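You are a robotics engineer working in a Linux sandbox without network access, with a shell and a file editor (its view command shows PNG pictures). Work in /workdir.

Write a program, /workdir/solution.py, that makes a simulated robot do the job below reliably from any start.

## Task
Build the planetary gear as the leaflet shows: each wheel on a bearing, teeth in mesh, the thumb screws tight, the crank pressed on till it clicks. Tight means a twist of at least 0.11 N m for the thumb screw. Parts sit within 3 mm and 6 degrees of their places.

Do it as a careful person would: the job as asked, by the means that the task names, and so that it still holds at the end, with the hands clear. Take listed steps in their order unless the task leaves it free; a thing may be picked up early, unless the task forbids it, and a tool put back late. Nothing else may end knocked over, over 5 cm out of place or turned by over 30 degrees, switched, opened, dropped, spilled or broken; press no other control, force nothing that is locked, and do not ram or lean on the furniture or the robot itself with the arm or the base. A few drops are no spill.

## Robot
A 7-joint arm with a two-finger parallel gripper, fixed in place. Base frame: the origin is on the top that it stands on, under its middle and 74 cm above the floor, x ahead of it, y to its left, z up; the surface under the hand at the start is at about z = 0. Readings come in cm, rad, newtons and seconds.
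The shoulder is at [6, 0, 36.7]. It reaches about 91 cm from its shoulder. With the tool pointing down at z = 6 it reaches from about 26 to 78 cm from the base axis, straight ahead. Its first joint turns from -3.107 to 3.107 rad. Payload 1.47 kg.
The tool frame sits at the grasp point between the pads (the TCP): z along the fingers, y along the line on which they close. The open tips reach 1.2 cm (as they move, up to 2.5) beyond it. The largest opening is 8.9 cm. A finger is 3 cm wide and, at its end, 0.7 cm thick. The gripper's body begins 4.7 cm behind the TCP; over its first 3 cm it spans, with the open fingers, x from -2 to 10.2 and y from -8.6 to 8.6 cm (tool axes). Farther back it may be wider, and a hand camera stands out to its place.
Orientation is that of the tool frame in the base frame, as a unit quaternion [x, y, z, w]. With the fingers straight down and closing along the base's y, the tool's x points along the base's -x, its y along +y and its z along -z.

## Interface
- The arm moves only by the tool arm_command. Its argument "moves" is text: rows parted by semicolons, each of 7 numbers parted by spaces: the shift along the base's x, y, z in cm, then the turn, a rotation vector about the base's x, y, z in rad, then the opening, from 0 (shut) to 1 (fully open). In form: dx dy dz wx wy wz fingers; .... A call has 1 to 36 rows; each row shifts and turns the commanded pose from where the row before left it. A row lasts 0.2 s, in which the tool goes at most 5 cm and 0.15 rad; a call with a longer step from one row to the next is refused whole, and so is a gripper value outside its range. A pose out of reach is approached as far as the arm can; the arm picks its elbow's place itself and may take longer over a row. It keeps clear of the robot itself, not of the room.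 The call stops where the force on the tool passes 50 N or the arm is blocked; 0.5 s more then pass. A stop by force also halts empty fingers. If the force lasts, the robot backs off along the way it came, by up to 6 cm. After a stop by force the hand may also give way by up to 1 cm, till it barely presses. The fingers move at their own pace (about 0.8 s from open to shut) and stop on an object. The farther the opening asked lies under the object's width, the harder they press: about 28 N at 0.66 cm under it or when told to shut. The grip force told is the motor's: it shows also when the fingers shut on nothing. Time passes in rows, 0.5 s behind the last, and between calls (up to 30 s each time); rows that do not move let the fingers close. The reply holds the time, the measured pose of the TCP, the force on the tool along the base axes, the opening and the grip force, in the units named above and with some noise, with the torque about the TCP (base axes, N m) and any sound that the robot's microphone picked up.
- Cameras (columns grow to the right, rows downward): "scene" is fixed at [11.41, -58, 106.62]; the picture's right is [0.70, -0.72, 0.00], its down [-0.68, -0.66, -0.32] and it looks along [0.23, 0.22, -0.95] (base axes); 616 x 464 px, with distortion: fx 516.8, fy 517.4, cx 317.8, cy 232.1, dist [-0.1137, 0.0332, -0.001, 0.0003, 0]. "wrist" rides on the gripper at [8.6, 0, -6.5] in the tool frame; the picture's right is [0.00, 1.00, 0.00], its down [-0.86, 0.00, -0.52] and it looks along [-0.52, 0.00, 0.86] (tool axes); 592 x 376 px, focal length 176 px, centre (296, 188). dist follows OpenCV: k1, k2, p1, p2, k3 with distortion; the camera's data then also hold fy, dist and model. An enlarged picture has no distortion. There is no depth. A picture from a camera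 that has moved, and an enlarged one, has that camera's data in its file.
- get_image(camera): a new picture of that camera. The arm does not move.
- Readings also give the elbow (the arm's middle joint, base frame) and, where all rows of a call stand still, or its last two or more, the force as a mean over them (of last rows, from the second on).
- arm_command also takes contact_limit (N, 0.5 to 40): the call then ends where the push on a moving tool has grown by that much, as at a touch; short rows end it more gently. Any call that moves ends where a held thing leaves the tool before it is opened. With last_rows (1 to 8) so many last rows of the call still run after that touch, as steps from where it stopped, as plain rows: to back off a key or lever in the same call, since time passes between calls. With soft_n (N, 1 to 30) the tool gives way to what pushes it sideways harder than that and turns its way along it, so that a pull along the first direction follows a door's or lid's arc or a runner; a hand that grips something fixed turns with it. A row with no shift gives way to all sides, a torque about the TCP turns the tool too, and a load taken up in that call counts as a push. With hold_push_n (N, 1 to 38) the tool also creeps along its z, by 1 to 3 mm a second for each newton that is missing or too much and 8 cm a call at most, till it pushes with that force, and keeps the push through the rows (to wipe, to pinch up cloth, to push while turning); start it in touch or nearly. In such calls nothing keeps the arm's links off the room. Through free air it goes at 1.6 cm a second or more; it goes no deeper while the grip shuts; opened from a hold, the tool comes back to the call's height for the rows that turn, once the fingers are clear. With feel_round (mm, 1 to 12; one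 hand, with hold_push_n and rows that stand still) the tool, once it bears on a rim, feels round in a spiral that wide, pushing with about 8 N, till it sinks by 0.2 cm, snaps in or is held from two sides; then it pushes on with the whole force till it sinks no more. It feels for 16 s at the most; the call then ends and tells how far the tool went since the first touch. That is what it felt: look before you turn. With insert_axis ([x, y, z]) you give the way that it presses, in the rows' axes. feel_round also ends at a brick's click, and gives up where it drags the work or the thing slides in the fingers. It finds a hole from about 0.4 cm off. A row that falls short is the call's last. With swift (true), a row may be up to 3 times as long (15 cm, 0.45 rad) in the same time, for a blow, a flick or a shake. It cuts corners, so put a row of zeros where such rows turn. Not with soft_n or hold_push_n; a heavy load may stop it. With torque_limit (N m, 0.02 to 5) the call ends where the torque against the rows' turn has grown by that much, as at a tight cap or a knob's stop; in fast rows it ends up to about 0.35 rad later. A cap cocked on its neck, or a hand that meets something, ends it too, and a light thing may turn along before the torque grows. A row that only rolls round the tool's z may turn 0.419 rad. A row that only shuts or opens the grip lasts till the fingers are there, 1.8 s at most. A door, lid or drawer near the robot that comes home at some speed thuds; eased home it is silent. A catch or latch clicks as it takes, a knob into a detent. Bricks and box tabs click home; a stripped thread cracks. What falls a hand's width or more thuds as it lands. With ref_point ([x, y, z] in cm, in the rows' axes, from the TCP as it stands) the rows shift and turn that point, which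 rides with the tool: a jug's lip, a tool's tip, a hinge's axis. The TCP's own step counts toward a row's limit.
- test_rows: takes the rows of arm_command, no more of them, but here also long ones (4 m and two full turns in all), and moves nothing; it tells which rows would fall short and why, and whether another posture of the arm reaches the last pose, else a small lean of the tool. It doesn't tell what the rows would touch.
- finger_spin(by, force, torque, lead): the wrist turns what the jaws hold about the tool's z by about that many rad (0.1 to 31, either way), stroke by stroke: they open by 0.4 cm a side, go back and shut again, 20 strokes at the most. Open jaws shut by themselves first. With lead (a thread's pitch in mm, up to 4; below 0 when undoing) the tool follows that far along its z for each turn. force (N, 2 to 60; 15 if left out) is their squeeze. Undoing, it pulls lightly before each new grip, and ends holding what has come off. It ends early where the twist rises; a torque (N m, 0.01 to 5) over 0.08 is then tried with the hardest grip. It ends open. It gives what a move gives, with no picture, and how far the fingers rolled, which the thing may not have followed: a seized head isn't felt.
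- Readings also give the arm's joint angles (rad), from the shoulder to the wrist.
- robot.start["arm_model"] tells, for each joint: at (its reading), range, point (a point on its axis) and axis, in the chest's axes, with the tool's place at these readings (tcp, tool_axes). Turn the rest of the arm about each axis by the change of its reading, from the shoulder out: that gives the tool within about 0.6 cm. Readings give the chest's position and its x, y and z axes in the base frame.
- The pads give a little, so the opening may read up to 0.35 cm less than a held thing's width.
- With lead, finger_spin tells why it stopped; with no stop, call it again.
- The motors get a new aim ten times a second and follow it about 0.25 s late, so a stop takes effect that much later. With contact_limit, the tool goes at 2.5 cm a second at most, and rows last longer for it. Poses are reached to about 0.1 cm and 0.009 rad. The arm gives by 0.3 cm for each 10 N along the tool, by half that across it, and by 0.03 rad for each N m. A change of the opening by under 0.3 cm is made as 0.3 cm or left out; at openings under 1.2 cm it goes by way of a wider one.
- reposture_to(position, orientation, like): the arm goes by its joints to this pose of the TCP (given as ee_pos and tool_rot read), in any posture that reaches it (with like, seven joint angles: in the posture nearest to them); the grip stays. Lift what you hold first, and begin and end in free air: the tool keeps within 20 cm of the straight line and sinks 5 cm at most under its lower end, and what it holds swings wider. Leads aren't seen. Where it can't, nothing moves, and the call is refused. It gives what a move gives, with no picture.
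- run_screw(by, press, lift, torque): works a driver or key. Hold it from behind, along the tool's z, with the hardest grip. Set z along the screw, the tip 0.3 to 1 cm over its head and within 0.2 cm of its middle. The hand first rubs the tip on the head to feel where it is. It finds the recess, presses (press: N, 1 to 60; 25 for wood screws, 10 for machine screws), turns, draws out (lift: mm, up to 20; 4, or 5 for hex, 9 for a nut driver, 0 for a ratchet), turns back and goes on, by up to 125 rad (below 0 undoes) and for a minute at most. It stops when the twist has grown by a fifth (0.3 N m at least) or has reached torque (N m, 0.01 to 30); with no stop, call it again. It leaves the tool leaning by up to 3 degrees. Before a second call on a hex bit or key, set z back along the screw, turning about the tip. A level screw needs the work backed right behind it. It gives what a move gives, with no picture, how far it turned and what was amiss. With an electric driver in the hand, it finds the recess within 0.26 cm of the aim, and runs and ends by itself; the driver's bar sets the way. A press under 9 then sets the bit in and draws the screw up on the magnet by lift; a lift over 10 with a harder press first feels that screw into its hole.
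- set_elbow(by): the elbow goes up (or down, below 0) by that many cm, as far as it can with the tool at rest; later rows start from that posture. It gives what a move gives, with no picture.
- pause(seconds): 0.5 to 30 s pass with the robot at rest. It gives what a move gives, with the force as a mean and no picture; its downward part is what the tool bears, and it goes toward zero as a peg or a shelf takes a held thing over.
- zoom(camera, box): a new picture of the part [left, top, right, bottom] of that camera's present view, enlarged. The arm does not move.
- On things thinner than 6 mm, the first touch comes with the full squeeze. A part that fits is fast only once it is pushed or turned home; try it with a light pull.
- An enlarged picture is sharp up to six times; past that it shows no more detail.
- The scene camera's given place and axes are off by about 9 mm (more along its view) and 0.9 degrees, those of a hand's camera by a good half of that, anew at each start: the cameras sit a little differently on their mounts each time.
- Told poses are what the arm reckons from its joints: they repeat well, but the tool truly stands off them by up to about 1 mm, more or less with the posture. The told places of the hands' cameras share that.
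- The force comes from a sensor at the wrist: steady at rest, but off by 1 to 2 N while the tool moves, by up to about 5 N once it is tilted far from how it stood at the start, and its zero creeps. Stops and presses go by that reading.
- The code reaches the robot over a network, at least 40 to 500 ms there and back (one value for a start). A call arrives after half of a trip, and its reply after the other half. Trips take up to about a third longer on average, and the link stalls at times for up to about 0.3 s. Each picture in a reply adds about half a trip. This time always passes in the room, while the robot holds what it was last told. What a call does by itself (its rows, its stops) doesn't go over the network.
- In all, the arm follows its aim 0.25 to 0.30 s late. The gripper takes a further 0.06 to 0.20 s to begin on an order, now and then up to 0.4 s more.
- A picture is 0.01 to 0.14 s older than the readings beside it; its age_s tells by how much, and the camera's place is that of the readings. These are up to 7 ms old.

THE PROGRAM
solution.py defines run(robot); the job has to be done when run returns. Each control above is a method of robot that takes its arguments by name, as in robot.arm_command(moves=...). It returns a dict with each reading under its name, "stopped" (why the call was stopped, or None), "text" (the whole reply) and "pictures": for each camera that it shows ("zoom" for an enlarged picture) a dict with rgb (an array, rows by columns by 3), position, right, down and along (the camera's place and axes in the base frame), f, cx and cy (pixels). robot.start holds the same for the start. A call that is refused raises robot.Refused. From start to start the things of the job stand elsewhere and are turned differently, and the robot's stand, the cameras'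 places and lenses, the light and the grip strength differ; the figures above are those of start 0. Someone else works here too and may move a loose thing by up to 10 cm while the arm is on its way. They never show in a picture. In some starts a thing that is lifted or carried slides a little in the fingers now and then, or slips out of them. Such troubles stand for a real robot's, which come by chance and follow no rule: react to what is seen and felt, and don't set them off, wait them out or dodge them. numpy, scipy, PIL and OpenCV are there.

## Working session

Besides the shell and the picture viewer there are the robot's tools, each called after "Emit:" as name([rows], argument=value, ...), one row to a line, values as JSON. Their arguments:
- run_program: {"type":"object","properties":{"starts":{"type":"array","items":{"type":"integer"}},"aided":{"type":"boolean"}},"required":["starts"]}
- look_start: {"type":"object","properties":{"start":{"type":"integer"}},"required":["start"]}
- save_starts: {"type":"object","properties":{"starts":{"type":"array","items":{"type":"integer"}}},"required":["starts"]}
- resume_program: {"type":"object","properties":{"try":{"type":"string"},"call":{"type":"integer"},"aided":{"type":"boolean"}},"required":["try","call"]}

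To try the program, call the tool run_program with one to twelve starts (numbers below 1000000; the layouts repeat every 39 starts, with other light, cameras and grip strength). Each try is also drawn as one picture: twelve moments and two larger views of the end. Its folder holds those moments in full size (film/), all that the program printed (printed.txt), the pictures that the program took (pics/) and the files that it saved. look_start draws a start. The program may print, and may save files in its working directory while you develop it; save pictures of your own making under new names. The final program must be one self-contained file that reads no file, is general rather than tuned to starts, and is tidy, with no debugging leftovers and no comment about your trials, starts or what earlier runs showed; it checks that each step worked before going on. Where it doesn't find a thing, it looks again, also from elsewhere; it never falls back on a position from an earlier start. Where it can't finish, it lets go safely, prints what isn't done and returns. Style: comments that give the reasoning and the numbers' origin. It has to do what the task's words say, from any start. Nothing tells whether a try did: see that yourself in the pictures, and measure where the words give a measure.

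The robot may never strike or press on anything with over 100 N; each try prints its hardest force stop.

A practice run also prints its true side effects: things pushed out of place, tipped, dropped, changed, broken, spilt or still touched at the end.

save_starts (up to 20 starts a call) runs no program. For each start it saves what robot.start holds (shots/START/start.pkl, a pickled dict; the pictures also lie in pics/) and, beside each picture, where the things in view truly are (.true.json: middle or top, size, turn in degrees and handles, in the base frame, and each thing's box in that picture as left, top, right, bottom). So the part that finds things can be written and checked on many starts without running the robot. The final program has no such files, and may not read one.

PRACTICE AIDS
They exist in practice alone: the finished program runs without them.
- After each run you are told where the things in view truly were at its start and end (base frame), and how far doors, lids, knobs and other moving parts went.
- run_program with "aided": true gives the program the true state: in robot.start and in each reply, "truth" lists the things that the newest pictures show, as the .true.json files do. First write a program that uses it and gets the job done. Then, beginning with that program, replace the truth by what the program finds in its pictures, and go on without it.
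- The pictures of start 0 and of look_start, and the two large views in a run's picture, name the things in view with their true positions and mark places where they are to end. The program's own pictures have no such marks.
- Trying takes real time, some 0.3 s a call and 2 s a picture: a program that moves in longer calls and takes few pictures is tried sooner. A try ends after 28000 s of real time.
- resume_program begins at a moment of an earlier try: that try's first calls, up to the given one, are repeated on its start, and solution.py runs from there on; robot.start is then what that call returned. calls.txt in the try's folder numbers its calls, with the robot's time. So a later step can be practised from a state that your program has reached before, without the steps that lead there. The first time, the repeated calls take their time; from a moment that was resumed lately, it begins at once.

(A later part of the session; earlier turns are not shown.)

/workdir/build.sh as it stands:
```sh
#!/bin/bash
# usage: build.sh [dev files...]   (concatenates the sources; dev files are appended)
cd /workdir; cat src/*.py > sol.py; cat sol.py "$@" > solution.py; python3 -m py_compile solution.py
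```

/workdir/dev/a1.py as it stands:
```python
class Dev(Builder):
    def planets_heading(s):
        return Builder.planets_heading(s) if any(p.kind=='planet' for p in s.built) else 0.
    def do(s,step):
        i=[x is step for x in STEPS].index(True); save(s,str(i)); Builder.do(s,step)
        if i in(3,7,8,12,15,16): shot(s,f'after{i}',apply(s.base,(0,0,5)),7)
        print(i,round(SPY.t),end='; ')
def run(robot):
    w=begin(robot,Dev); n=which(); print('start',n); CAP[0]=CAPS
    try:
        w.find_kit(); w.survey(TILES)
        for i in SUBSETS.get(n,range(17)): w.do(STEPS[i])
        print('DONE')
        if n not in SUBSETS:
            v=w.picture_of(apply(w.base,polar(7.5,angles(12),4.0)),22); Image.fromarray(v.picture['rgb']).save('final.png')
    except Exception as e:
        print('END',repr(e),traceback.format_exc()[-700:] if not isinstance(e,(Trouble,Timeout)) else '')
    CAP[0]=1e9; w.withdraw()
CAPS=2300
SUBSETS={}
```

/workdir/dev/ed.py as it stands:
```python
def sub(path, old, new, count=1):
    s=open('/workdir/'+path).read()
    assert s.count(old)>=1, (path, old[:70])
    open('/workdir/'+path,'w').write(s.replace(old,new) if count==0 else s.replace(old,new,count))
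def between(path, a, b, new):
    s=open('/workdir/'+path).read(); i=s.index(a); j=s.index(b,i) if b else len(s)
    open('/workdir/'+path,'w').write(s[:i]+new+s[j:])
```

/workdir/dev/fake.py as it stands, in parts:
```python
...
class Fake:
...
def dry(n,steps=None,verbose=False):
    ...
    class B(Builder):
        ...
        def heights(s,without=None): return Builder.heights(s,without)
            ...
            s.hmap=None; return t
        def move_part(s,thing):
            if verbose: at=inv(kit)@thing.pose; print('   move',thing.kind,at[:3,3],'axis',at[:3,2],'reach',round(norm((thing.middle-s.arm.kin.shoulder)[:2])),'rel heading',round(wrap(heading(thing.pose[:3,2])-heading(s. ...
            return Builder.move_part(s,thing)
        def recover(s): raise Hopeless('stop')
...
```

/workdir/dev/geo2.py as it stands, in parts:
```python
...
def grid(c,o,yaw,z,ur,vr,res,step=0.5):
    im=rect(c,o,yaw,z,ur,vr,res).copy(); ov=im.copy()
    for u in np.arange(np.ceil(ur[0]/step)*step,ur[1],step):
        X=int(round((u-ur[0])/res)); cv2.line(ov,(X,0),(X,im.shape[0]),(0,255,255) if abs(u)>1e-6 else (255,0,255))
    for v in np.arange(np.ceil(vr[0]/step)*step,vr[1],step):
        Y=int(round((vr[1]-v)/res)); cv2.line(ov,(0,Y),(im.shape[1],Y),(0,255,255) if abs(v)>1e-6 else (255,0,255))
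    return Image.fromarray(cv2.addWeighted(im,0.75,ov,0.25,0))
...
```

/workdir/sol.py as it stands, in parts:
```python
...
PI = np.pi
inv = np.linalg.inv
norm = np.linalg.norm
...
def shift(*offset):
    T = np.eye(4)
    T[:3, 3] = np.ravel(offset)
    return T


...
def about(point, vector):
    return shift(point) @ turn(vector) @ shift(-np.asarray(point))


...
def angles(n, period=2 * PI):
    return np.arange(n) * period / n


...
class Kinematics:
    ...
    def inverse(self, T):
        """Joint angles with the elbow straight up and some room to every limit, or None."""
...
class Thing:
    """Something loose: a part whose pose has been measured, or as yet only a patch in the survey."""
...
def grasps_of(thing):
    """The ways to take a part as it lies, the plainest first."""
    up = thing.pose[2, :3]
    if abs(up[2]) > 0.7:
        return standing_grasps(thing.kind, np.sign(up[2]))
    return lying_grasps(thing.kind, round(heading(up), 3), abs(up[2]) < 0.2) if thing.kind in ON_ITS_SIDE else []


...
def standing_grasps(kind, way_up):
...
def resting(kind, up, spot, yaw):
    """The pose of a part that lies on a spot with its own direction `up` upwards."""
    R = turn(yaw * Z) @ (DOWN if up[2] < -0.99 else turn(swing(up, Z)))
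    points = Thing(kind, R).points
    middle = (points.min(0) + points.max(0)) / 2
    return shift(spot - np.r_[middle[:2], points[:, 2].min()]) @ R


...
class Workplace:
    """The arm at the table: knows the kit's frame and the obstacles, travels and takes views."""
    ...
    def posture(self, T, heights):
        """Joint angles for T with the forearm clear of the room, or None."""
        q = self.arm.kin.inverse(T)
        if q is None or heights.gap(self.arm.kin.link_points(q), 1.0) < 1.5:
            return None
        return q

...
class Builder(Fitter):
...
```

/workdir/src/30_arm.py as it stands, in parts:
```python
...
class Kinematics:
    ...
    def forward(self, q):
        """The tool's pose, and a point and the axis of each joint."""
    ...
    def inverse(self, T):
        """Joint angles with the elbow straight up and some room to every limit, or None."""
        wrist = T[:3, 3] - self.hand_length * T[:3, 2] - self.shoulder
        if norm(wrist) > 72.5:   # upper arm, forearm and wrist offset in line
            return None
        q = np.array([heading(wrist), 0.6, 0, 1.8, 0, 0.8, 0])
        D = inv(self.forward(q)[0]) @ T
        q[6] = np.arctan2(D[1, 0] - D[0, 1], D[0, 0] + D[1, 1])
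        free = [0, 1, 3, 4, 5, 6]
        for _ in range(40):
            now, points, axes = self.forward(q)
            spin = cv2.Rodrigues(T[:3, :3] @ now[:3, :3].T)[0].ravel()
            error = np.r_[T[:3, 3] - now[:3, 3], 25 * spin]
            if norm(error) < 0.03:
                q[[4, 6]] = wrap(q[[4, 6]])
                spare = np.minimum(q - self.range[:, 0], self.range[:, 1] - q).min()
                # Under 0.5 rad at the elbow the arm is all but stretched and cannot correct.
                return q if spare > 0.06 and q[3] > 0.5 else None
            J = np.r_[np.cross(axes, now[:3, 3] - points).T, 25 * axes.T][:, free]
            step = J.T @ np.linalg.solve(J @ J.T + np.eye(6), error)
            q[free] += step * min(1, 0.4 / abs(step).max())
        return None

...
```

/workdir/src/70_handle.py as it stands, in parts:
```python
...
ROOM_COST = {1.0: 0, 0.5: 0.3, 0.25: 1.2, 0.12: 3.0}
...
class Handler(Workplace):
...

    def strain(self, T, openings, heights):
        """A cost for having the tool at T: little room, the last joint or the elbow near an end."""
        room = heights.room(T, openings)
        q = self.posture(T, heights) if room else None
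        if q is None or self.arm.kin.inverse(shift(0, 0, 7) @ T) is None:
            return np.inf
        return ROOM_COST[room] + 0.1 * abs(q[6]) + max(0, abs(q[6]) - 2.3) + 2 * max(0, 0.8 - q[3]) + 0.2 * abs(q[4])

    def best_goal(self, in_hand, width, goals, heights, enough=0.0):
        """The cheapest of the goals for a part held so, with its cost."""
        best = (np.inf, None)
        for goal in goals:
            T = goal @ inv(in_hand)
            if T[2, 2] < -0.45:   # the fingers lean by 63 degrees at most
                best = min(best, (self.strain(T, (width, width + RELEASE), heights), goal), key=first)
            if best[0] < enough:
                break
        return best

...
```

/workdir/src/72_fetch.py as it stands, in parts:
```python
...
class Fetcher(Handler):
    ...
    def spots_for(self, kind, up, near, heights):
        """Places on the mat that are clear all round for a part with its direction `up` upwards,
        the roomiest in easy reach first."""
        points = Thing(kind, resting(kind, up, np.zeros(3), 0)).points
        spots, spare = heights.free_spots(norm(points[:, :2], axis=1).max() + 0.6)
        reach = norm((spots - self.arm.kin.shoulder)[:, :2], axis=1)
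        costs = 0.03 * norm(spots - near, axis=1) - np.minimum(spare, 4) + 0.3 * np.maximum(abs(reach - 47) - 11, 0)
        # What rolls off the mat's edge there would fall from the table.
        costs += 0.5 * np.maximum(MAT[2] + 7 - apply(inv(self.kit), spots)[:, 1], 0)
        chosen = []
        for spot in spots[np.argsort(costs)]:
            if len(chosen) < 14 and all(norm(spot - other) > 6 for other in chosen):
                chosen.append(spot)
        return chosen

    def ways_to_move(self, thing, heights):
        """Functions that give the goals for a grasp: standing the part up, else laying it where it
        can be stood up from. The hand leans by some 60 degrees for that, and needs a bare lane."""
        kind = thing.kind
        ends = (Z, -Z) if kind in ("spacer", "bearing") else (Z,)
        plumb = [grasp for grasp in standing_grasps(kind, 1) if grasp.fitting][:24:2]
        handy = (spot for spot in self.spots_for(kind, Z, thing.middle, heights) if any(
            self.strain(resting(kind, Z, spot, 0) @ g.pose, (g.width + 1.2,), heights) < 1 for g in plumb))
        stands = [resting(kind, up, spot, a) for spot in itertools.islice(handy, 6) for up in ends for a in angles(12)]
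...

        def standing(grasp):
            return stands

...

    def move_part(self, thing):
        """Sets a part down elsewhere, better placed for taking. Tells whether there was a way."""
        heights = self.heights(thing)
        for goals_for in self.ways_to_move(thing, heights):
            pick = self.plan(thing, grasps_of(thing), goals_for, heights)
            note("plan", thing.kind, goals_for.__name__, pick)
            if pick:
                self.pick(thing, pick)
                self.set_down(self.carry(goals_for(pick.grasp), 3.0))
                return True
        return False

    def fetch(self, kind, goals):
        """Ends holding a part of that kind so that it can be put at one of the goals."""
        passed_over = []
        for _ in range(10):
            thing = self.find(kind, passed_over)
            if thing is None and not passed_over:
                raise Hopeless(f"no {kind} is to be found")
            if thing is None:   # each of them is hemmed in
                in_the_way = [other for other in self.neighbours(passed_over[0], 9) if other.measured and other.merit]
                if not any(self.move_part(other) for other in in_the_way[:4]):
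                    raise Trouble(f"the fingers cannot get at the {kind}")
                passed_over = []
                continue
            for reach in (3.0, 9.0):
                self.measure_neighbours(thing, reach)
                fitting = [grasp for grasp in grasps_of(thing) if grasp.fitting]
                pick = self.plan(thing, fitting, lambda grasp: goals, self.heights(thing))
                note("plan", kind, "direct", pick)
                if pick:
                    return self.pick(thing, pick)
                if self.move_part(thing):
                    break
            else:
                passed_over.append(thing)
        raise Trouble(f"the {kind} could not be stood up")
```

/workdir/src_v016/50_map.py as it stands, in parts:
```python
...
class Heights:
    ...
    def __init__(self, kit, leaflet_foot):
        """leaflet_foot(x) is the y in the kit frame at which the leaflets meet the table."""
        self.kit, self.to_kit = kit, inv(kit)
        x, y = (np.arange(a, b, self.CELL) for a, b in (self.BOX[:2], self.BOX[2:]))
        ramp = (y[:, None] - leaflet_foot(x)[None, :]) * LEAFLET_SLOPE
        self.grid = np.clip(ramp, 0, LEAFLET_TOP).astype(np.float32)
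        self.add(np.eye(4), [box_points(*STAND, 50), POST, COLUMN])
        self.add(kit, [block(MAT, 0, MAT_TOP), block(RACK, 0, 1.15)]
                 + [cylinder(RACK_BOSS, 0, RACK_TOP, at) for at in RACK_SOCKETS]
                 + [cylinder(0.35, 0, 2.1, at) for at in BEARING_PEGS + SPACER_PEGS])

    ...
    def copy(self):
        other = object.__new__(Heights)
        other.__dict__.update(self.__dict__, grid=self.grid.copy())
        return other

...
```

```bash
cd /workdir && cat > /tmp/t3.py <<'E'
import sys; sys.path.insert(0,'/workdir/dev')
import fake
from fake import *
old=sol.Workplace.travel
def tr(s,goal):
    if s.arm.kin.inverse(goal) is None: print(goal,[f.name for f in traceback.extract_stack()][-7:], norm((goal[:3,3]-s.arm.kin.shoulder)[:2]))
    return old(s,goal)
sol.Workplace.travel=tr
dry(6,['sun'],True)
E
python3 /tmp/t3.py; cat src/40_view.py src/45_findkit.py
```

```text
   plan sun direct None
   move sun [ 29.581 -13.253   0.88 ] axis [ 0. -0.  1.] reach 74 rel heading 1.96
   plan sun standing (0.6, 3.2, 0.2)
[[ 0.947  0.259  0.192 39.701]
 [ 0.254 -0.966  0.051  7.893]
 [ 0.199 -0.    -0.98   9.422]
 [ 0.     0.     0.     1.   ]] ['do', 'place', 'fetch', 'move_part', 'move_part', 'carry', 'tr'] 34.60803748794671
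sun: a pose is out of reach
   TROUBLE a pose is out of reach
   FAILED sun7 stop
stop
6 t 59 calls 24 pics 14 35
# ---------------------------------------------------------------- pictures

class View:
    """A picture with its camera. Pixel coordinates count from the picture's corner."""

    def __init__(self, picture, mount=np.zeros(6), gains=np.ones(3)):
        self.picture, self.gains = picture, gains
        self.told = shift(picture["position"])
        self.told[:3, :3] = np.stack([picture[k] for k in ("right", "down", "along")], 1)
        self.size = np.array(picture["rgb"].shape[1::-1], float)
        self.focal = np.array([picture["f"], picture.get("fy", picture["f"])])
        self.centre = np.array([picture["cx"], picture["cy"]])
        self.correct(mount)

    def correct(self, mount):
        self.camera = self.told @ twist(mount)
        self.eye = self.camera[:3, 3]

    def project(self, points):
        p = (np.asarray(points, float) - self.eye) @ self.camera[:3, :3]
        xy = p[..., :2] / np.maximum(p[..., 2:], 1e-3)
        if "dist" in self.picture:
            k1, k2 = self.picture["dist"][:2]
            r2 = np.minimum((xy ** 2).sum(-1, keepdims=True), 1.0)
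            xy = xy * (1 + k1 * r2 + k2 * r2 ** 2)
        return self.centre + self.focal * xy

    def ray(self, pixel):
        return unit(self.camera[:3, :3] @ np.r_[(pixel - self.centre) / self.focal, 1])

    def holds(self, pixels, margin=2):
        return ((pixels > margin) & (pixels < self.size - margin)).all(-1)

    def scale(self, point):
        """Pixels to the cm at a point."""
        return self.focal[0] / ((point - self.eye) @ self.camera[:3, 2])

    def rgb(self):
        balanced = (self.picture["rgb"] * self.gains).astype(np.float32)
        return cv2.GaussianBlur(balanced, (0, 0), 0.6)

    def light(self):
        return log_light(self.rgb)

    def pale(self):
        """Like light, with all strong colours dark."""
        return log_light(self.rgb.min(-1, keepdims=True))

    def from_above(self, image, frame, box, z, cell):
        """The image laid on the plane z of a frame (rows along y), and where it is known."""
        pixels = self.project(apply(frame, plane_grid(box, z, cell)))
        return sample(image, pixels), self.holds(pixels)


def plane_grid(box, z, cell):
    x, y = np.meshgrid(np.arange(box[0], box[1], cell), np.arange(box[2], box[3], cell))
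    return np.stack([x, y, np.full(x.shape, z)], -1)


def sample(image, pixels):
    at = np.clip(pixels - 0.5, -1e4, 1e4).astype(np.float32)
    return cv2.remap(image, at[..., 0], at[..., 1], cv2.INTER_LINEAR, borderMode=cv2.BORDER_REPLICATE)


def log_light(rgb):
    """Brightness on a scale on which contrasts do not depend on the exposure."""
    return np.log(rgb.mean(-1) + 12).astype(np.float32)


def colourfulness(rgb, kind):
    """Saturation where the hue is that of the part, falling to zero for other hues."""
    r, g, b = np.moveaxis(rgb, -1, 0)
    u, v = r - (g + b) / 2, (g - b) * 0.866
    hue, spread = HUES[kind]
    off = abs(wrap(np.arctan2(v, u) - rad(hue))) / rad(spread)
    return (np.hypot(u, v) / (rgb.max(-1) + 10) * np.clip(3 - 2 * off, 0, 1)).astype(np.float32)


def find_edges(image, pixels, normals, reach, sign):
    """Along each normal, the place and height of the strongest step within `reach` pixels.

    sign is 1 where the image rises along the normal, -1 where it falls, 0 for either."""
    along = np.arange(-reach - 1.5, reach + 1.6, 0.5)
    profile = sample(image, pixels[:, None] + along[None, :, None] * normals[:, None])
    steps, along = profile[:, 4:] - profile[:, :-4], along[2:-2]
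    sign = np.broadcast_to(sign, len(pixels))[:, None]
    steps = np.where(sign == 0, abs(steps), steps * sign)
    best = np.argmax(steps[:, 1:-1] * np.exp(-0.5 * (along[1:-1] / reach) ** 2), 1) + 1
    before, peak, after = (steps[np.arange(len(best)), best + k] for k in (-1, 0, 1))
    between = np.clip(0.5 * (before - after) / np.minimum(before - 2 * peak + after, -1e-6), -1, 1)
    return pixels + (along[best] + 0.5 * between)[:, None] * normals, peak


def rim(view, T, radius, z, sign, centre=(0, 0), count=48):
    """A circle in the frame T: its points, their outward normals in the picture, and the sign."""
    points = polar(radius, angles(count), z) + (*centre[:2], 0)
    pixels = view.project(apply(T, points))
    tangents = np.roll(pixels, -1, 0) - np.roll(pixels, 1, 0)
    normals = tangents[:, ::-1] * [1, -1] / norm(tangents, axis=1, keepdims=True)
    normals *= np.sign((normals * (pixels - pixels.mean(0))).sum())
    return points, normals, np.full(count, sign)


def joined(curves):
    return [np.concatenate(column) for column in zip(*curves)]


def silhouette(view, T, pieces, zoom=1.0):
    mask = np.zeros((view.size[::-1] * zoom).astype(int), np.uint8)
    for piece in pieces:
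        hull = cv2.convexHull(((view.project(apply(T, piece)) * zoom - 0.5) * 16).astype(np.int32))
        cv2.fillConvexPoly(mask, hull, 1, shift=4)
    return mask


def outline(view, T, pieces, sign, whole=None, spacing=4):
    """Like rim, for the outline of a union of convex pieces, which may be part of a whole."""
    points, normals = [], []
    for piece in pieces:
        pixels = view.project(apply(T, piece))
        order = cv2.convexHull(pixels.astype(np.float32), returnPoints=False).ravel()
        a, b = order, np.roll(order, -1)
        sides = pixels[b] - pixels[a]
        lengths = np.maximum(norm(sides, axis=1), 1e-6)
        ends = np.cumsum(lengths)
        at = np.arange(spacing / 2, min(ends[-1], 4000), spacing)
        side = np.searchsorted(ends, at)
        share = (1 - (ends[side] - at) / lengths[side])[:, None]
        points.append(piece[a[side]] * (1 - share) + piece[b[side]] * share)
        normals.append((sides[:, ::-1] * [1, -1] / lengths[:, None])[side])
    points, normals = np.vstack(points), np.vstack(normals)
    beyond = view.project(apply(T, points)) + 2.5 * normals
    bare = sample(silhouette(view, T, whole or pieces), beyond[None])[0] == 0
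    return points[bare], normals[bare], np.full(bare.sum(), sign)


def fit_edges(cues, place, x, spread, reaches):
    """Moves a model till its curves lie on the edges in the pictures.

    place(x) gives the model's pose. A cue is a view, an image of it, curves(view, pose) and the
    least step in that image that counts as an edge. x is held to its first value with the
    standard deviations `spread`. Returns x and the share of the curves' points that ended
    on an edge; `reaches` are the distances in pixels within which each round looks for one."""
    x0, misses = np.array(x, float), np.ones(1)
    for reach in reaches:
        T, found, total = place(x), [], 0
        for view, image, curves, least_step in cues:
            points, normals, signs = curves(view, T)
            pixels = view.project(apply(T, points))
            seen = view.holds(pixels)
            if not seen.any():
                continue
            edges, steps = find_edges(image, pixels[seen], normals[seen], reach, signs[seen])
            clear = steps > least_step
            found.append((view, points[seen][clear], edges[clear], normals[seen][clear]))
            total += seen.sum()
        if sum(len(f[1]) for f in found) < 12:
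            return x, 0.0

        def distances(x):
            T = place(x)
            return np.concatenate([((v.project(apply(T, p)) - e) * n).sum(1) for v, p, e, n in found])

        def residuals(x):
            # Cauchy weights; neighbouring points err alike, so the prior counts threefold.
            d, soft = distances(x), max(0.7, reach / 3)
            return np.r_[np.sign(d) * soft * np.sqrt(np.log1p((d / soft) ** 2)), 3 * (x - x0) / spread]

        x = least_squares(residuals, x, x_scale=spread, max_nfev=8).x
        misses = abs(distances(x))
    place(x)
    return x, (misses < 0.75 * reaches[-1]).sum() / total


# ---------------------------------------------------------------- finding the kit

def rough_kit_frames(view):
    """Likely poses of the kit, best first: a dark mat with a lighter plate and a white track."""
    cell, world, window = 0.5, (-110, 110, -110, 110), (-36, 36, -36, 36)
    layers = []
    for image, z, blur in ((view.light, MAT_TOP, 8), (view.pale, TRACK_TOP, 2)):
        light, known = view.from_above(image, np.eye(4), world, z, cell)
        layers.append(np.clip(light - cv2.GaussianBlur(light, (0, 0), blur), -0.15, 0.15) * known)
    radius = norm(plane_grid((-8, 8.1, -8, 8.1), 0, cell), axis=-1)
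    track = (abs(radius - np.mean(TRACK_RADII)) < 0.35).astype(np.float32)
    beside = (abs(abs(radius - np.mean(TRACK_RADII)) - 0.9) < 0.3).astype(np.float32)
    round_score = cv2.filter2D(layers[1], -1, track / track.sum() - beside / beside.sum())
    round_score[abs(norm(plane_grid(world, 0, cell), axis=-1) - 48) > 22] = -1   # out of the arm's reach
    grid, frames = plane_grid(window, 0, cell), []
    for yaw in angles(120):
        at = apply(turn(-yaw * Z), grid)
        dark = inside(MAT, at) & ~inside(MAT, at, -2.0)
        bright = inside(MAT, at, 2.0) & ~inside(MAT, at)
        marks = inside(RACK, at) | inside(LABEL, at)
        kernel = bright / bright.sum() - dark / dark.sum() + 0.4 * marks / marks.sum()
        score = cv2.filter2D(layers[0], -1, kernel.astype(np.float32)) + round_score
        row, column = np.unravel_index(score.argmax(), score.shape)
        frames.append((score[row, column], world[0] + column * cell, world[2] + row * cell, yaw))
    best = []
    for score, x, y, yaw in sorted(frames, reverse=True):
        if all(np.hypot(x - b[1], y - b[2]) > 5 or abs(wrap(yaw - b[3])) > 0.3 for b in best):
            best.append((score, x, y, yaw))
    return [(score, shift(x, y, 0) @ turn(yaw * Z)) for score, x, y, yaw in best[:3]]


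def track_curves(view, T):
    return joined([rim(view, T, radius, TRACK_TOP, sign, count=72)
                   for radius, sign in zip(TRACK_RADII, (1, -1))])


def pin_curves(view, T):
    return joined([rim(view, T, PIN_HOLE, PIN_TOP, 1, pin, 36) for pin in PINS])


def head_curves(view, T):
    return rim(view, T, SCREW_RIM, SCREW_TOP, 0, count=96)


def grey_cues(views, *curve_sets):
    return [(view, view.light, curves, 0.03) for view in views for curves in curve_sets]


def level(frame, x):
    """The frame moved by x, y, z and a turn about the vertical."""
    return frame @ shift(x[:3]) @ turn(x[3] * Z)


def search_level(cues, frame, reach):
    """The shift and turn of the frame, as for level, that lays most of the curves on edges."""
    offsets, best = plane_grid((-reach, reach, -reach, reach), 0, 0.08).reshape(-1, 3), []
    for yaw in np.arange(-0.2, 0.21, 0.04):
        T, scores = frame @ turn(yaw * Z), np.zeros(len(offsets))
        for view, image, curves, least_step in cues:
            points, normals, signs = (column[::2] for column in curves(view, T))
            if len(points):
                pixels = view.project(apply(T, points) + (offsets @ frame[:3, :3].T)[:, None])
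                steps = sample(image, pixels + 3 * normals) - sample(image, pixels - 3 * normals)
                scores += (np.clip(steps * signs / (4 * least_step), -1, 1) * view.holds(pixels)).sum(1)
        best.append((scores.max(), np.r_[offsets[scores.argmax()], yaw]))
    return max(best, key=first)[1]


def fit_camera(views, kit):
    """The camera's seat, the kit's pose and the share of edges that agree with them."""
    spread = np.r_[0.5, 0.5, 0.8, 0.015, 0.015, 0.015, 1, 1, 0.1, 0.1]

    def place(x):
        for view in views:
            view.correct(x[:6])
        return level(kit, x[6:])

    def brightness_of_holes(yaw):
        holes = apply(place(x) @ turn(yaw * Z), (PINS[:, None] + polar(0.15, angles(8), PIN_TOP)))
        return sum(sample(view.light, view.project(holes)).mean() for view in views)

    x, _ = fit_edges(grey_cues(views, track_curves), place, np.zeros(10), spread, (24, 16, 10, 6, 3))
    kit = kit @ shift(x[6:9]) @ turn(min(np.arange(-0.2, 0.2, 0.01), key=brightness_of_holes) * Z)
    x[6:] = 0
    x, share = fit_edges(grey_cues(views, track_curves, pin_curves), place, x, spread, (4, 3, 2, 2))
    return x[:6], place(x), share
```

```bash
cd /workdir && cat > /tmp/t3.py <<'E'
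import sys; sys.path.insert(0,'/workdir/dev')
import fake
from fake import *
old=sol.Workplace.travel
def tr(s,goal):
    if s.arm.kin.inverse(goal) is None:
        print(s.arm.kin.range)
        for z in np.arange(-4,5,1.): print(z,s.arm.kin.inverse(shift(0,0,z)@goal))
    return old(s,goal)
sol.Workplace.travel=tr
dry(6,['sun'],True)
E
python3 /tmp/t3.py
```

```text
   plan sun direct None
   move sun [ 29.581 -13.253   0.88 ] axis [ 0. -0.  1.] reach 74 rel heading 1.96
   plan sun standing (0.6, 3.2, 0.2)
[[-3.054  3.054]
 [-2.025  2.059]
 [-3.054  3.054]
 [-0.052  3.159]
 [-3.054  3.054]
 [-1.658  3.107]
 [-3.054  3.054]]
-4.0 [ 0.217  0.347  0.     2.807 -0.042 -0.213 -0.004]
-3.0 [ 0.214  0.298  0.     2.818 -0.053 -0.175  0.004]
-2.0 [ 0.211  0.249  0.     2.828 -0.067 -0.136  0.016]
-1.0 [ 0.197  0.2    0.     2.836 -0.124 -0.096  0.059]
0.0 None
1.0 [ 0.263  0.102  0.     2.85   0.137 -0.011 -0.136]
2.0 [ 0.247  0.054  0.     2.855  0.074  0.032 -0.09 ]
3.0 [ 0.24   0.007  0.     2.859  0.049  0.076 -0.07 ]
4.0 [ 0.237 -0.039  0.     2.861  0.038  0.12  -0.063]
sun: a pose is out of reach
   TROUBLE a pose is out of reach
   FAILED sun7 stop
stop
6 t 59 calls 24 pics 14 35
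```

```bash
cd /workdir && python3 - <<'E'
import sys; sys.path.insert(0,'dev')
from ed import *
sub('src/30_arm.py','''        for _ in range(40):
            now, points, axes = self.forward(q)''','''        for tolerance in np.geomspace(0.02, 0.5, 40):   # with the wrist straight it converges slowly
            now, points, axes = self.forward(q)''')
sub('src/30_arm.py','if norm(error) < 0.03:','if norm(error) < tolerance:')
between('src/70_handle.py','    def strain(','    def best_goal(','''    def strain(self, T, openings, heights):
        """A cost for having the tool at T: little room, a joint near its end, a straight wrist."""
        key = (tuple(np.round(T, 3).ravel()), openings)
        if key not in heights.costs:
            room = heights.room(T, openings)
            q = self.posture(T, heights) if room else None
            if q is None or abs(q[6]) > 2.9 or self.arm.kin.inverse(shift(0, 0, 7) @ T) is None:
                heights.costs[key] = np.inf
            else:
                near_ends = np.maximum([abs(q[6]) - 2.3, 0.8 - q[3], 0.6 - q[5]], 0)
                heights.costs[key] = ROOM_COST[room] + 0.1 * abs(q[6]) + 0.2 * abs(q[4]) + near_ends @ (1, 2, 1.5)
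        return heights.costs[key]

''')
sub('src/50_map.py','''        self.kit, self.to_kit = kit, inv(kit)
''','''        self.kit, self.to_kit = kit, inv(kit)
        self.costs = {}   # of tool poses already weighed against this map
''')
sub('src/50_map.py','grid=self.grid.copy())','grid=self.grid.copy(), costs={})')
E
sed -n 14,30p src/70_handle.py; ./build.sh; (timeout 560 python3 dev/fake.py 6,2,3 > /tmp/a.txt 2>&1 & timeout 560 python3 dev/fake.py 8,13,17 > /tmp/b.txt 2>&1; wait); cat /tmp/a.txt /tmp/b.txt | grep -v "plan\|goal"
```

```text
    def strain(self, T, openings, heights):
        """A cost for having the tool at T: little room, a joint near its end, a straight wrist."""
        key = (tuple(np.round(T, 3).ravel()), openings)
        if key not in heights.costs:
            room = heights.room(T, openings)
            q = self.posture(T, heights) if room else None
            if q is None or abs(q[6]) > 2.9 or self.arm.kin.inverse(shift(0, 0, 7) @ T) is None:
                heights.costs[key] = np.inf
            else:
                near_ends = np.maximum([abs(q[6]) - 2.3, 0.8 - q[3], 0.6 - q[5]], 0)
                heights.costs[key] = ROOM_COST[room] + 0.1 * abs(q[6]) + 0.2 * abs(q[4]) + near_ends @ (1, 2, 1.5)
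        return heights.costs[key]

    def best_goal(self, in_hand, width, goals, heights, enough=0.0):
        """The cheapest of the goals for a part held so, with its cost."""
        best = (np.inf, None)
        for goal in goals:
   tap lean 45 outward -60 [ 0.189  0.744  0.     1.54  -0.236  1.613 -0.254]
   tap lean 45 outward 60 [-0.488  0.358  0.     2.217  0.757  1.14   0.548]
   tap lean 45 outward 15 [-0.14   0.929  0.     1.204  0.086  1.789  0.103]
crank: the crank could not be stood up
   TROUBLE the crank could not be stood up
   FAILED crank16 stop
6 t 1656 calls 665 pics 169 35 (be,63,3) (be,58,2) (be,52,2) (be,58,2) (pl,54,3) (pl,55,2) (pl,61,1) (su,78,4) (ri,40,5) (sp,33,5) (sp,33,3) (sp,70,11) (ca,34,1) (sc,236,6) (sc,238,3) (sc,203,1)
   tap lean 45 outward -60 [-0.67   0.779  0.     1.479 -0.285  1.625 -0.313]
   tap lean 38 outward 75 [-1.258  0.451  0.     1.996  0.508  1.222  0.53 ]
   tap lean 38 outward 15 [-0.981  0.871  0.     1.256  0.041  1.676  0.057]
crank: the crank could not be stood up
   TROUBLE the crank could not be stood up
   FAILED crank16 stop
2 t 1659 calls 658 pics 163 31 (be,50,2) (be,53,2) (be,58,2) (be,52,1) (pl,58,1) (pl,60,2) (pl,50,1) (su,57,1) (ri,34,2) (sp,31,3) (sp,38,3) (sp,64,7) (ca,31,0) (sc,244,3) (sc,255,4) (sc,243,3)
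   tap lean 45 outward -60 [ 0.104  0.725  0.     1.575 -0.292  1.581 -0.309]
   tap lean 38 outward 75 [-0.501  0.426  0.     2.037  0.494  1.217  0.505]
   tap lean 38 outward 15 [-0.212  0.817  0.     1.354  0.031  1.633  0.041]
crank: the crank could not be stood up
   TROUBLE the crank could not be stood up
   FAILED crank16 stop
3 t 1592 calls 632 pics 159 30 (be,49,2) (be,51,2) (be,53,2) (be,54,2) (pl,53,1) (pl,67,1) (pl,50,1) (su,48,1) (ri,39,2) (sp,66,4) (sp,36,3) (sp,33,3) (ca,32,0) (sc,228,2) (sc,210,1) (sc,237,2)
   tap lean 45 outward -45 [ 0.287  0.554  0.     1.885 -0.35   1.433 -0.318]
   tap lean 45 outward 60 [-0.541  0.253  0.     2.375  0.738  1.12   0.486]
   tap lean 45 outward 15 [-0.148  0.746  0.     1.531  0.079  1.648  0.085]
8 t 1505 calls 555 pics 135 38 (be,93,5) (be,61,2) (be,60,3) (be,58,2) (pl,62,3) (pl,58,3) (pl,48,2) (su,53,3) (ri,43,4) (sp,31,5) (sp,34,3) (sp,29,3) (ca,33,1) (sc,209,2) (sc,236,8) (sc,230,2) (cr,126,8)
Traceback (most recent call last):
  File "/workdir/dev/fake.py", line 102, in <module>
    for n in [int(a) for a in sys.argv[1].split(',')]: dry(n,sys.argv[2].split(',') if len(sys.argv)>2 else None,len(sys.argv)>3)
                                                       ~~~^^^^^^^^^^^^^^^^^^^^^^^^^^^^^^^^^^^^^^^^^^^^^^^^^^^^^^^^^^^^^^^^^^^^^^^
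  File "/workdir/dev/fake.py", line 37, in dry
    D=data(n); kit=D['kit']; R=Fake(n)
  File "/workdir/dev/off.py", line 22, in data
    def data(s): return pickle.load(open(f'/workdir/runs/006_start{s}/data.pkl','rb'))
                                    ~~~~^^^^^^^^^^^^^^^^^^^^^^^^^^^^^^^^^^^^^^^^^^^^^
FileNotFoundError: [Errno 2] No such file or directory: '/workdir/runs/006_start13/data.pkl'
```

```bash
cd /workdir && ls runs | grep 006; (timeout 560 python3 dev/fake.py 6,2 crank v > /tmp/a.txt 2>&1 & timeout 560 python3 dev/fake.py 3 crank v > /tmp/b.txt 2>&1; wait); head -30 /tmp/a.txt /tmp/b.txt
```

```text
006_start0
006_start10
006_start12
006_start16
006_start17
006_start2
006_start3
006_start4
006_start6
006_start8
==> /tmp/a.txt <==
   plan crank direct None
   move crank [  4.433 -11.599   1.929] axis [-0.256 -0.966  0.012] reach 52 rel heading 1.63
   plan crank standing (np.float64(1.28), 2.7, -0.5)
   plan crank direct (0, 3.8, 0.0)
   goal 1.4493565939226043
6 t 140 calls 68 pics 22 35 (cr,103,4)
   plan crank direct None
   move crank [  4.899 -13.301   2.027] axis [-0.92  -0.391 -0.015] reach 54 rel heading 0.84
   plan crank standing (np.float64(1.55), 2.7, 0.71)
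   plan crank direct (0, 3.8, 0.0)
   goal 1.4086423952713387
2 t 132 calls 62 pics 20 31 (cr,99,3)

==> /tmp/b.txt <==
   plan crank direct None
   move crank [ 11.198 -13.572   2.147] axis [-0.996  0.081 -0.025] reach 56 rel heading 0.34
   plan crank standing None
   plan crank lying (np.float64(0.82), 2.7, -0.26)
   plan crank direct None
   move crank [-15.291  -6.17    2.098] axis [ 0.046 -0.999  0.   ] reach 33 rel heading 2.09
   plan crank standing (np.float64(1.47), 2.7, 0.79)
   plan crank direct (0, 3.8, 0.0)
   goal 3.244950422964667
3 t 160 calls 80 pics 24 30 (cr,129,7)
```

```bash
cd /workdir && (timeout 560 python3 dev/fake.py 6 bearing,planet,sun,ring,spacer,carrier,screw,crank v > /tmp/a.txt 2>&1 & timeout 560 python3 dev/fake.py 3 bearing,planet,sun,ring,spacer,carrier,screw,crank v > /tmp/b.txt 2>&1; wait); grep -h crank /tmp/a.txt | head -14;  grep -h crank /tmp/b.txt | head -14
```

```text
   plan crank direct None
   move crank [  4.433 -11.599   1.929] axis [-0.256 -0.966  0.012] reach 52 rel heading 1.63
   plan crank standing (np.float64(1.28), 2.7, -0.5)
   plan crank direct None
   move crank [25.265  1.995  0.8  ] axis [0. 0. 1.] reach 65 rel heading -3.01
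   plan crank standing (0, 3.8, 0.0)
   plan crank direct None
   move crank [25.265  1.996  0.8  ] axis [0. 0. 1.] reach 65 rel heading -3.01
   plan crank standing (0, 3.8, 0.0)
   plan crank direct None
   move crank [25.265  1.996  0.8  ] axis [0. 0. 1.] reach 65 rel heading -3.01
   plan crank standing (0, 3.8, 0.0)
   plan crank direct None
   move crank [25.265  1.996  0.8  ] axis [0. 0. 1.] reach 65 rel heading -3.01
   plan crank direct None
   move crank [ 11.198 -13.572   2.147] axis [-0.996  0.081 -0.025] reach 56 rel heading 0.34
   plan crank standing (np.float64(1.28), 2.7, -0.5)
   plan crank direct None
   move crank [19.265  4.001  0.8  ] axis [-0. -0.  1.] reach 60 rel heading 1.04
   plan crank standing (0, 3.8, 0.0)
   plan crank direct None
   move crank [19.265  4.001  0.8  ] axis [-0. -0.  1.] reach 60 rel heading 1.04
   plan crank standing (0, 3.8, 0.0)
   plan crank direct None
   move crank [19.265  4.001  0.8  ] axis [-0. -0.  1.] reach 60 rel heading 1.04
   plan crank standing (0, 3.8, 0.0)
   plan crank direct None
   move crank [19.265  4.001  0.8  ] axis [-0. -0.  1.] reach 60 rel heading 1.04
```

```bash
cd /workdir && python3 - <<'E'
import sys; sys.path.insert(0,'dev')
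from ed import *
between('src/72_fetch.py','    def ways_to_move(','        def standing(grasp):','''    def ways_to_move(self, thing, heights, seats):
        """Functions that give the goals for a grasp: standing the part up, else laying it where it
        can be stood up from. The hand leans by some 60 degrees for that, and needs a bare lane.
        Each goal leaves the part so that the next grasp is handy, and the last one reaches a seat."""
        kind = thing.kind

        def leading_to(goals, grasps):
            good = (g for g in grasps if not goals or self.best_goal(inv(g.pose), g.width, goals, heights, np.inf)[0] < np.inf)
            return list(itertools.islice(good, 8))

        def handy(up, grasps, count):
            poses = (resting(kind, up, spot, a) for spot in self.spots_for(kind, up, thing.middle, heights) for a in angles(12))
            good = (T for T in poses if any(self.strain(T @ g.pose, (g.width + 1.2,), heights) < 2 for g in grasps))
            return list(itertools.islice(good, count))

        stands = handy(Z, leading_to(seats, (g for g in standing_grasps(kind, 1) if g.fitting)), 72)
        if kind in ("spacer", "bearing"):   # their ends are alike
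            stands += [about(Thing(kind, T).middle, PI * T[:3, 0]) @ T for T in stands]

        @functools.lru_cache(maxsize=None)
        def layings(*up):
            grasps = grasps_of(Thing(kind, resting(kind, np.array(up), np.zeros(3), 0)))
            steep = leading_to(seats, (g for g in grasps if g.fitting)) if kind == "screw" else leading_to(stands, grasps)
            return handy(np.array(up), steep, 16)

''')
sub('src/72_fetch.py','def move_part(self, thing):','def move_part(self, thing, seats=()):')
sub('src/72_fetch.py','self.ways_to_move(thing, heights):','self.ways_to_move(thing, heights, seats):')
sub('src/72_fetch.py','if self.move_part(thing):','if self.move_part(thing, goals):')
sub('src/72_fetch.py','''        # What rolls off''','''        costs += 5 * (norm(spots - near, axis=1) < 4)   # where it lies now has not done
        # What rolls off''')
sub('dev/fake.py','def move_part(s,thing):','def move_part(s,thing,seats=()):')
sub('dev/fake.py','return Builder.move_part(s,thing)','return Builder.move_part(s,thing,seats)')
E
./build.sh; (timeout 570 python3 dev/fake.py 6,2,3,0,4 > /tmp/a.txt 2>&1 & timeout 570 python3 dev/fake.py 8,10,17,12,16 > /tmp/b.txt 2>&1; wait); cat /tmp/a.txt /tmp/b.txt | grep -v "plan\|goal\|tap lean"
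```

```text
6 t 1496 calls 553 pics 139 35 (be,63,3) (be,58,2) (be,52,2) (be,58,2) (pl,54,3) (pl,55,2) (pl,61,1) (su,78,4) (ri,40,4) (sp,33,5) (sp,33,2) (sp,70,11) (ca,34,1) (sc,236,6) (sc,238,3) (sc,203,1) (cr,92,5)
2 t 1501 calls 548 pics 133 31 (be,50,2) (be,53,2) (be,58,2) (be,52,1) (pl,58,1) (pl,60,1) (pl,50,1) (su,57,1) (ri,34,2) (sp,31,2) (sp,38,3) (sp,64,7) (ca,31,0) (sc,244,4) (sc,255,4) (sc,243,3) (cr,92,3)
3 t 1436 calls 523 pics 129 30 (be,49,2) (be,51,2) (be,53,2) (be,54,1) (pl,53,1) (pl,67,1) (pl,50,1) (su,48,1) (ri,39,2) (sp,66,4) (sp,36,3) (sp,33,3) (ca,32,0) (sc,228,3) (sc,210,1) (sc,242,2) (cr,94,4)
0 t 1508 calls 558 pics 139 30 (be,52,2) (be,53,2) (be,89,5) (be,59,2) (pl,62,1) (pl,61,1) (pl,50,1) (su,53,1) (ri,39,2) (sp,36,3) (sp,61,5) (sp,57,6) (ca,31,0) (sc,232,3) (sc,207,1) (sc,211,1) (cr,123,9)
4 t 1395 calls 507 pics 131 31 (be,55,2) (be,61,2) (be,50,2) (be,50,2) (pl,54,1) (pl,53,1) (pl,48,1) (su,55,1) (ri,34,2) (sp,34,3) (sp,38,3) (sp,96,46) (ca,32,0) (sc,201,1) (sc,210,1) (sc,205,1) (cr,85,4)
8 t 1505 calls 555 pics 135 38 (be,93,6) (be,61,2) (be,60,3) (be,58,2) (pl,62,3) (pl,58,2) (pl,48,1) (su,53,3) (ri,43,4) (sp,31,4) (sp,34,3) (sp,29,3) (ca,33,1) (sc,209,2) (sc,236,8) (sc,230,2) (cr,126,9)
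10 t 1604 calls 601 pics 157 30 (be,59,2) (be,51,2) (be,53,2) (be,54,2) (pl,51,1) (pl,88,4) (pl,51,1) (su,55,1) (ri,40,2) (sp,31,3) (sp,61,4) (sp,113,47) (ca,68,2) (sc,215,1) (sc,246,5) (sc,208,1) (cr,128,8)
17 t 1457 calls 542 pics 137 31 (be,50,2) (be,54,2) (be,53,2) (be,50,1) (pl,83,3) (pl,49,1) (pl,87,3) (su,49,1) (ri,34,2) (sp,29,3) (sp,69,5) (sp,72,17) (ca,31,0) (sc,211,2) (sc,208,1) (sc,202,1) (cr,93,4)
12 t 1461 calls 549 pics 137 29 (be,49,1) (be,50,1) (be,50,1) (be,52,1) (pl,58,1) (pl,48,1) (pl,48,1) (su,83,2) (ri,35,2) (sp,33,3) (sp,34,3) (sp,60,6) (ca,35,0) (sc,231,4) (sc,209,1) (sc,239,3) (cr,116,8)
16 t 1419 calls 515 pics 127 34 (be,52,2) (be,54,2) (be,88,5) (be,59,2) (pl,51,1) (pl,55,2) (pl,88,3) (su,49,1) (ri,42,2) (sp,34,3) (sp,32,3) (sp,37,3) (ca,31,0) (sc,206,1) (sc,210,1) (sc,205,1) (cr,90,5)
```

```bash
cd /workdir && ./build.sh dev/hooks.py dev/a1.py && python3 -c "import ast;ast.parse(open('solution.py').read())" && rm -rf src_v017 && cp -r src src_v017
```

```text
(no output)
```

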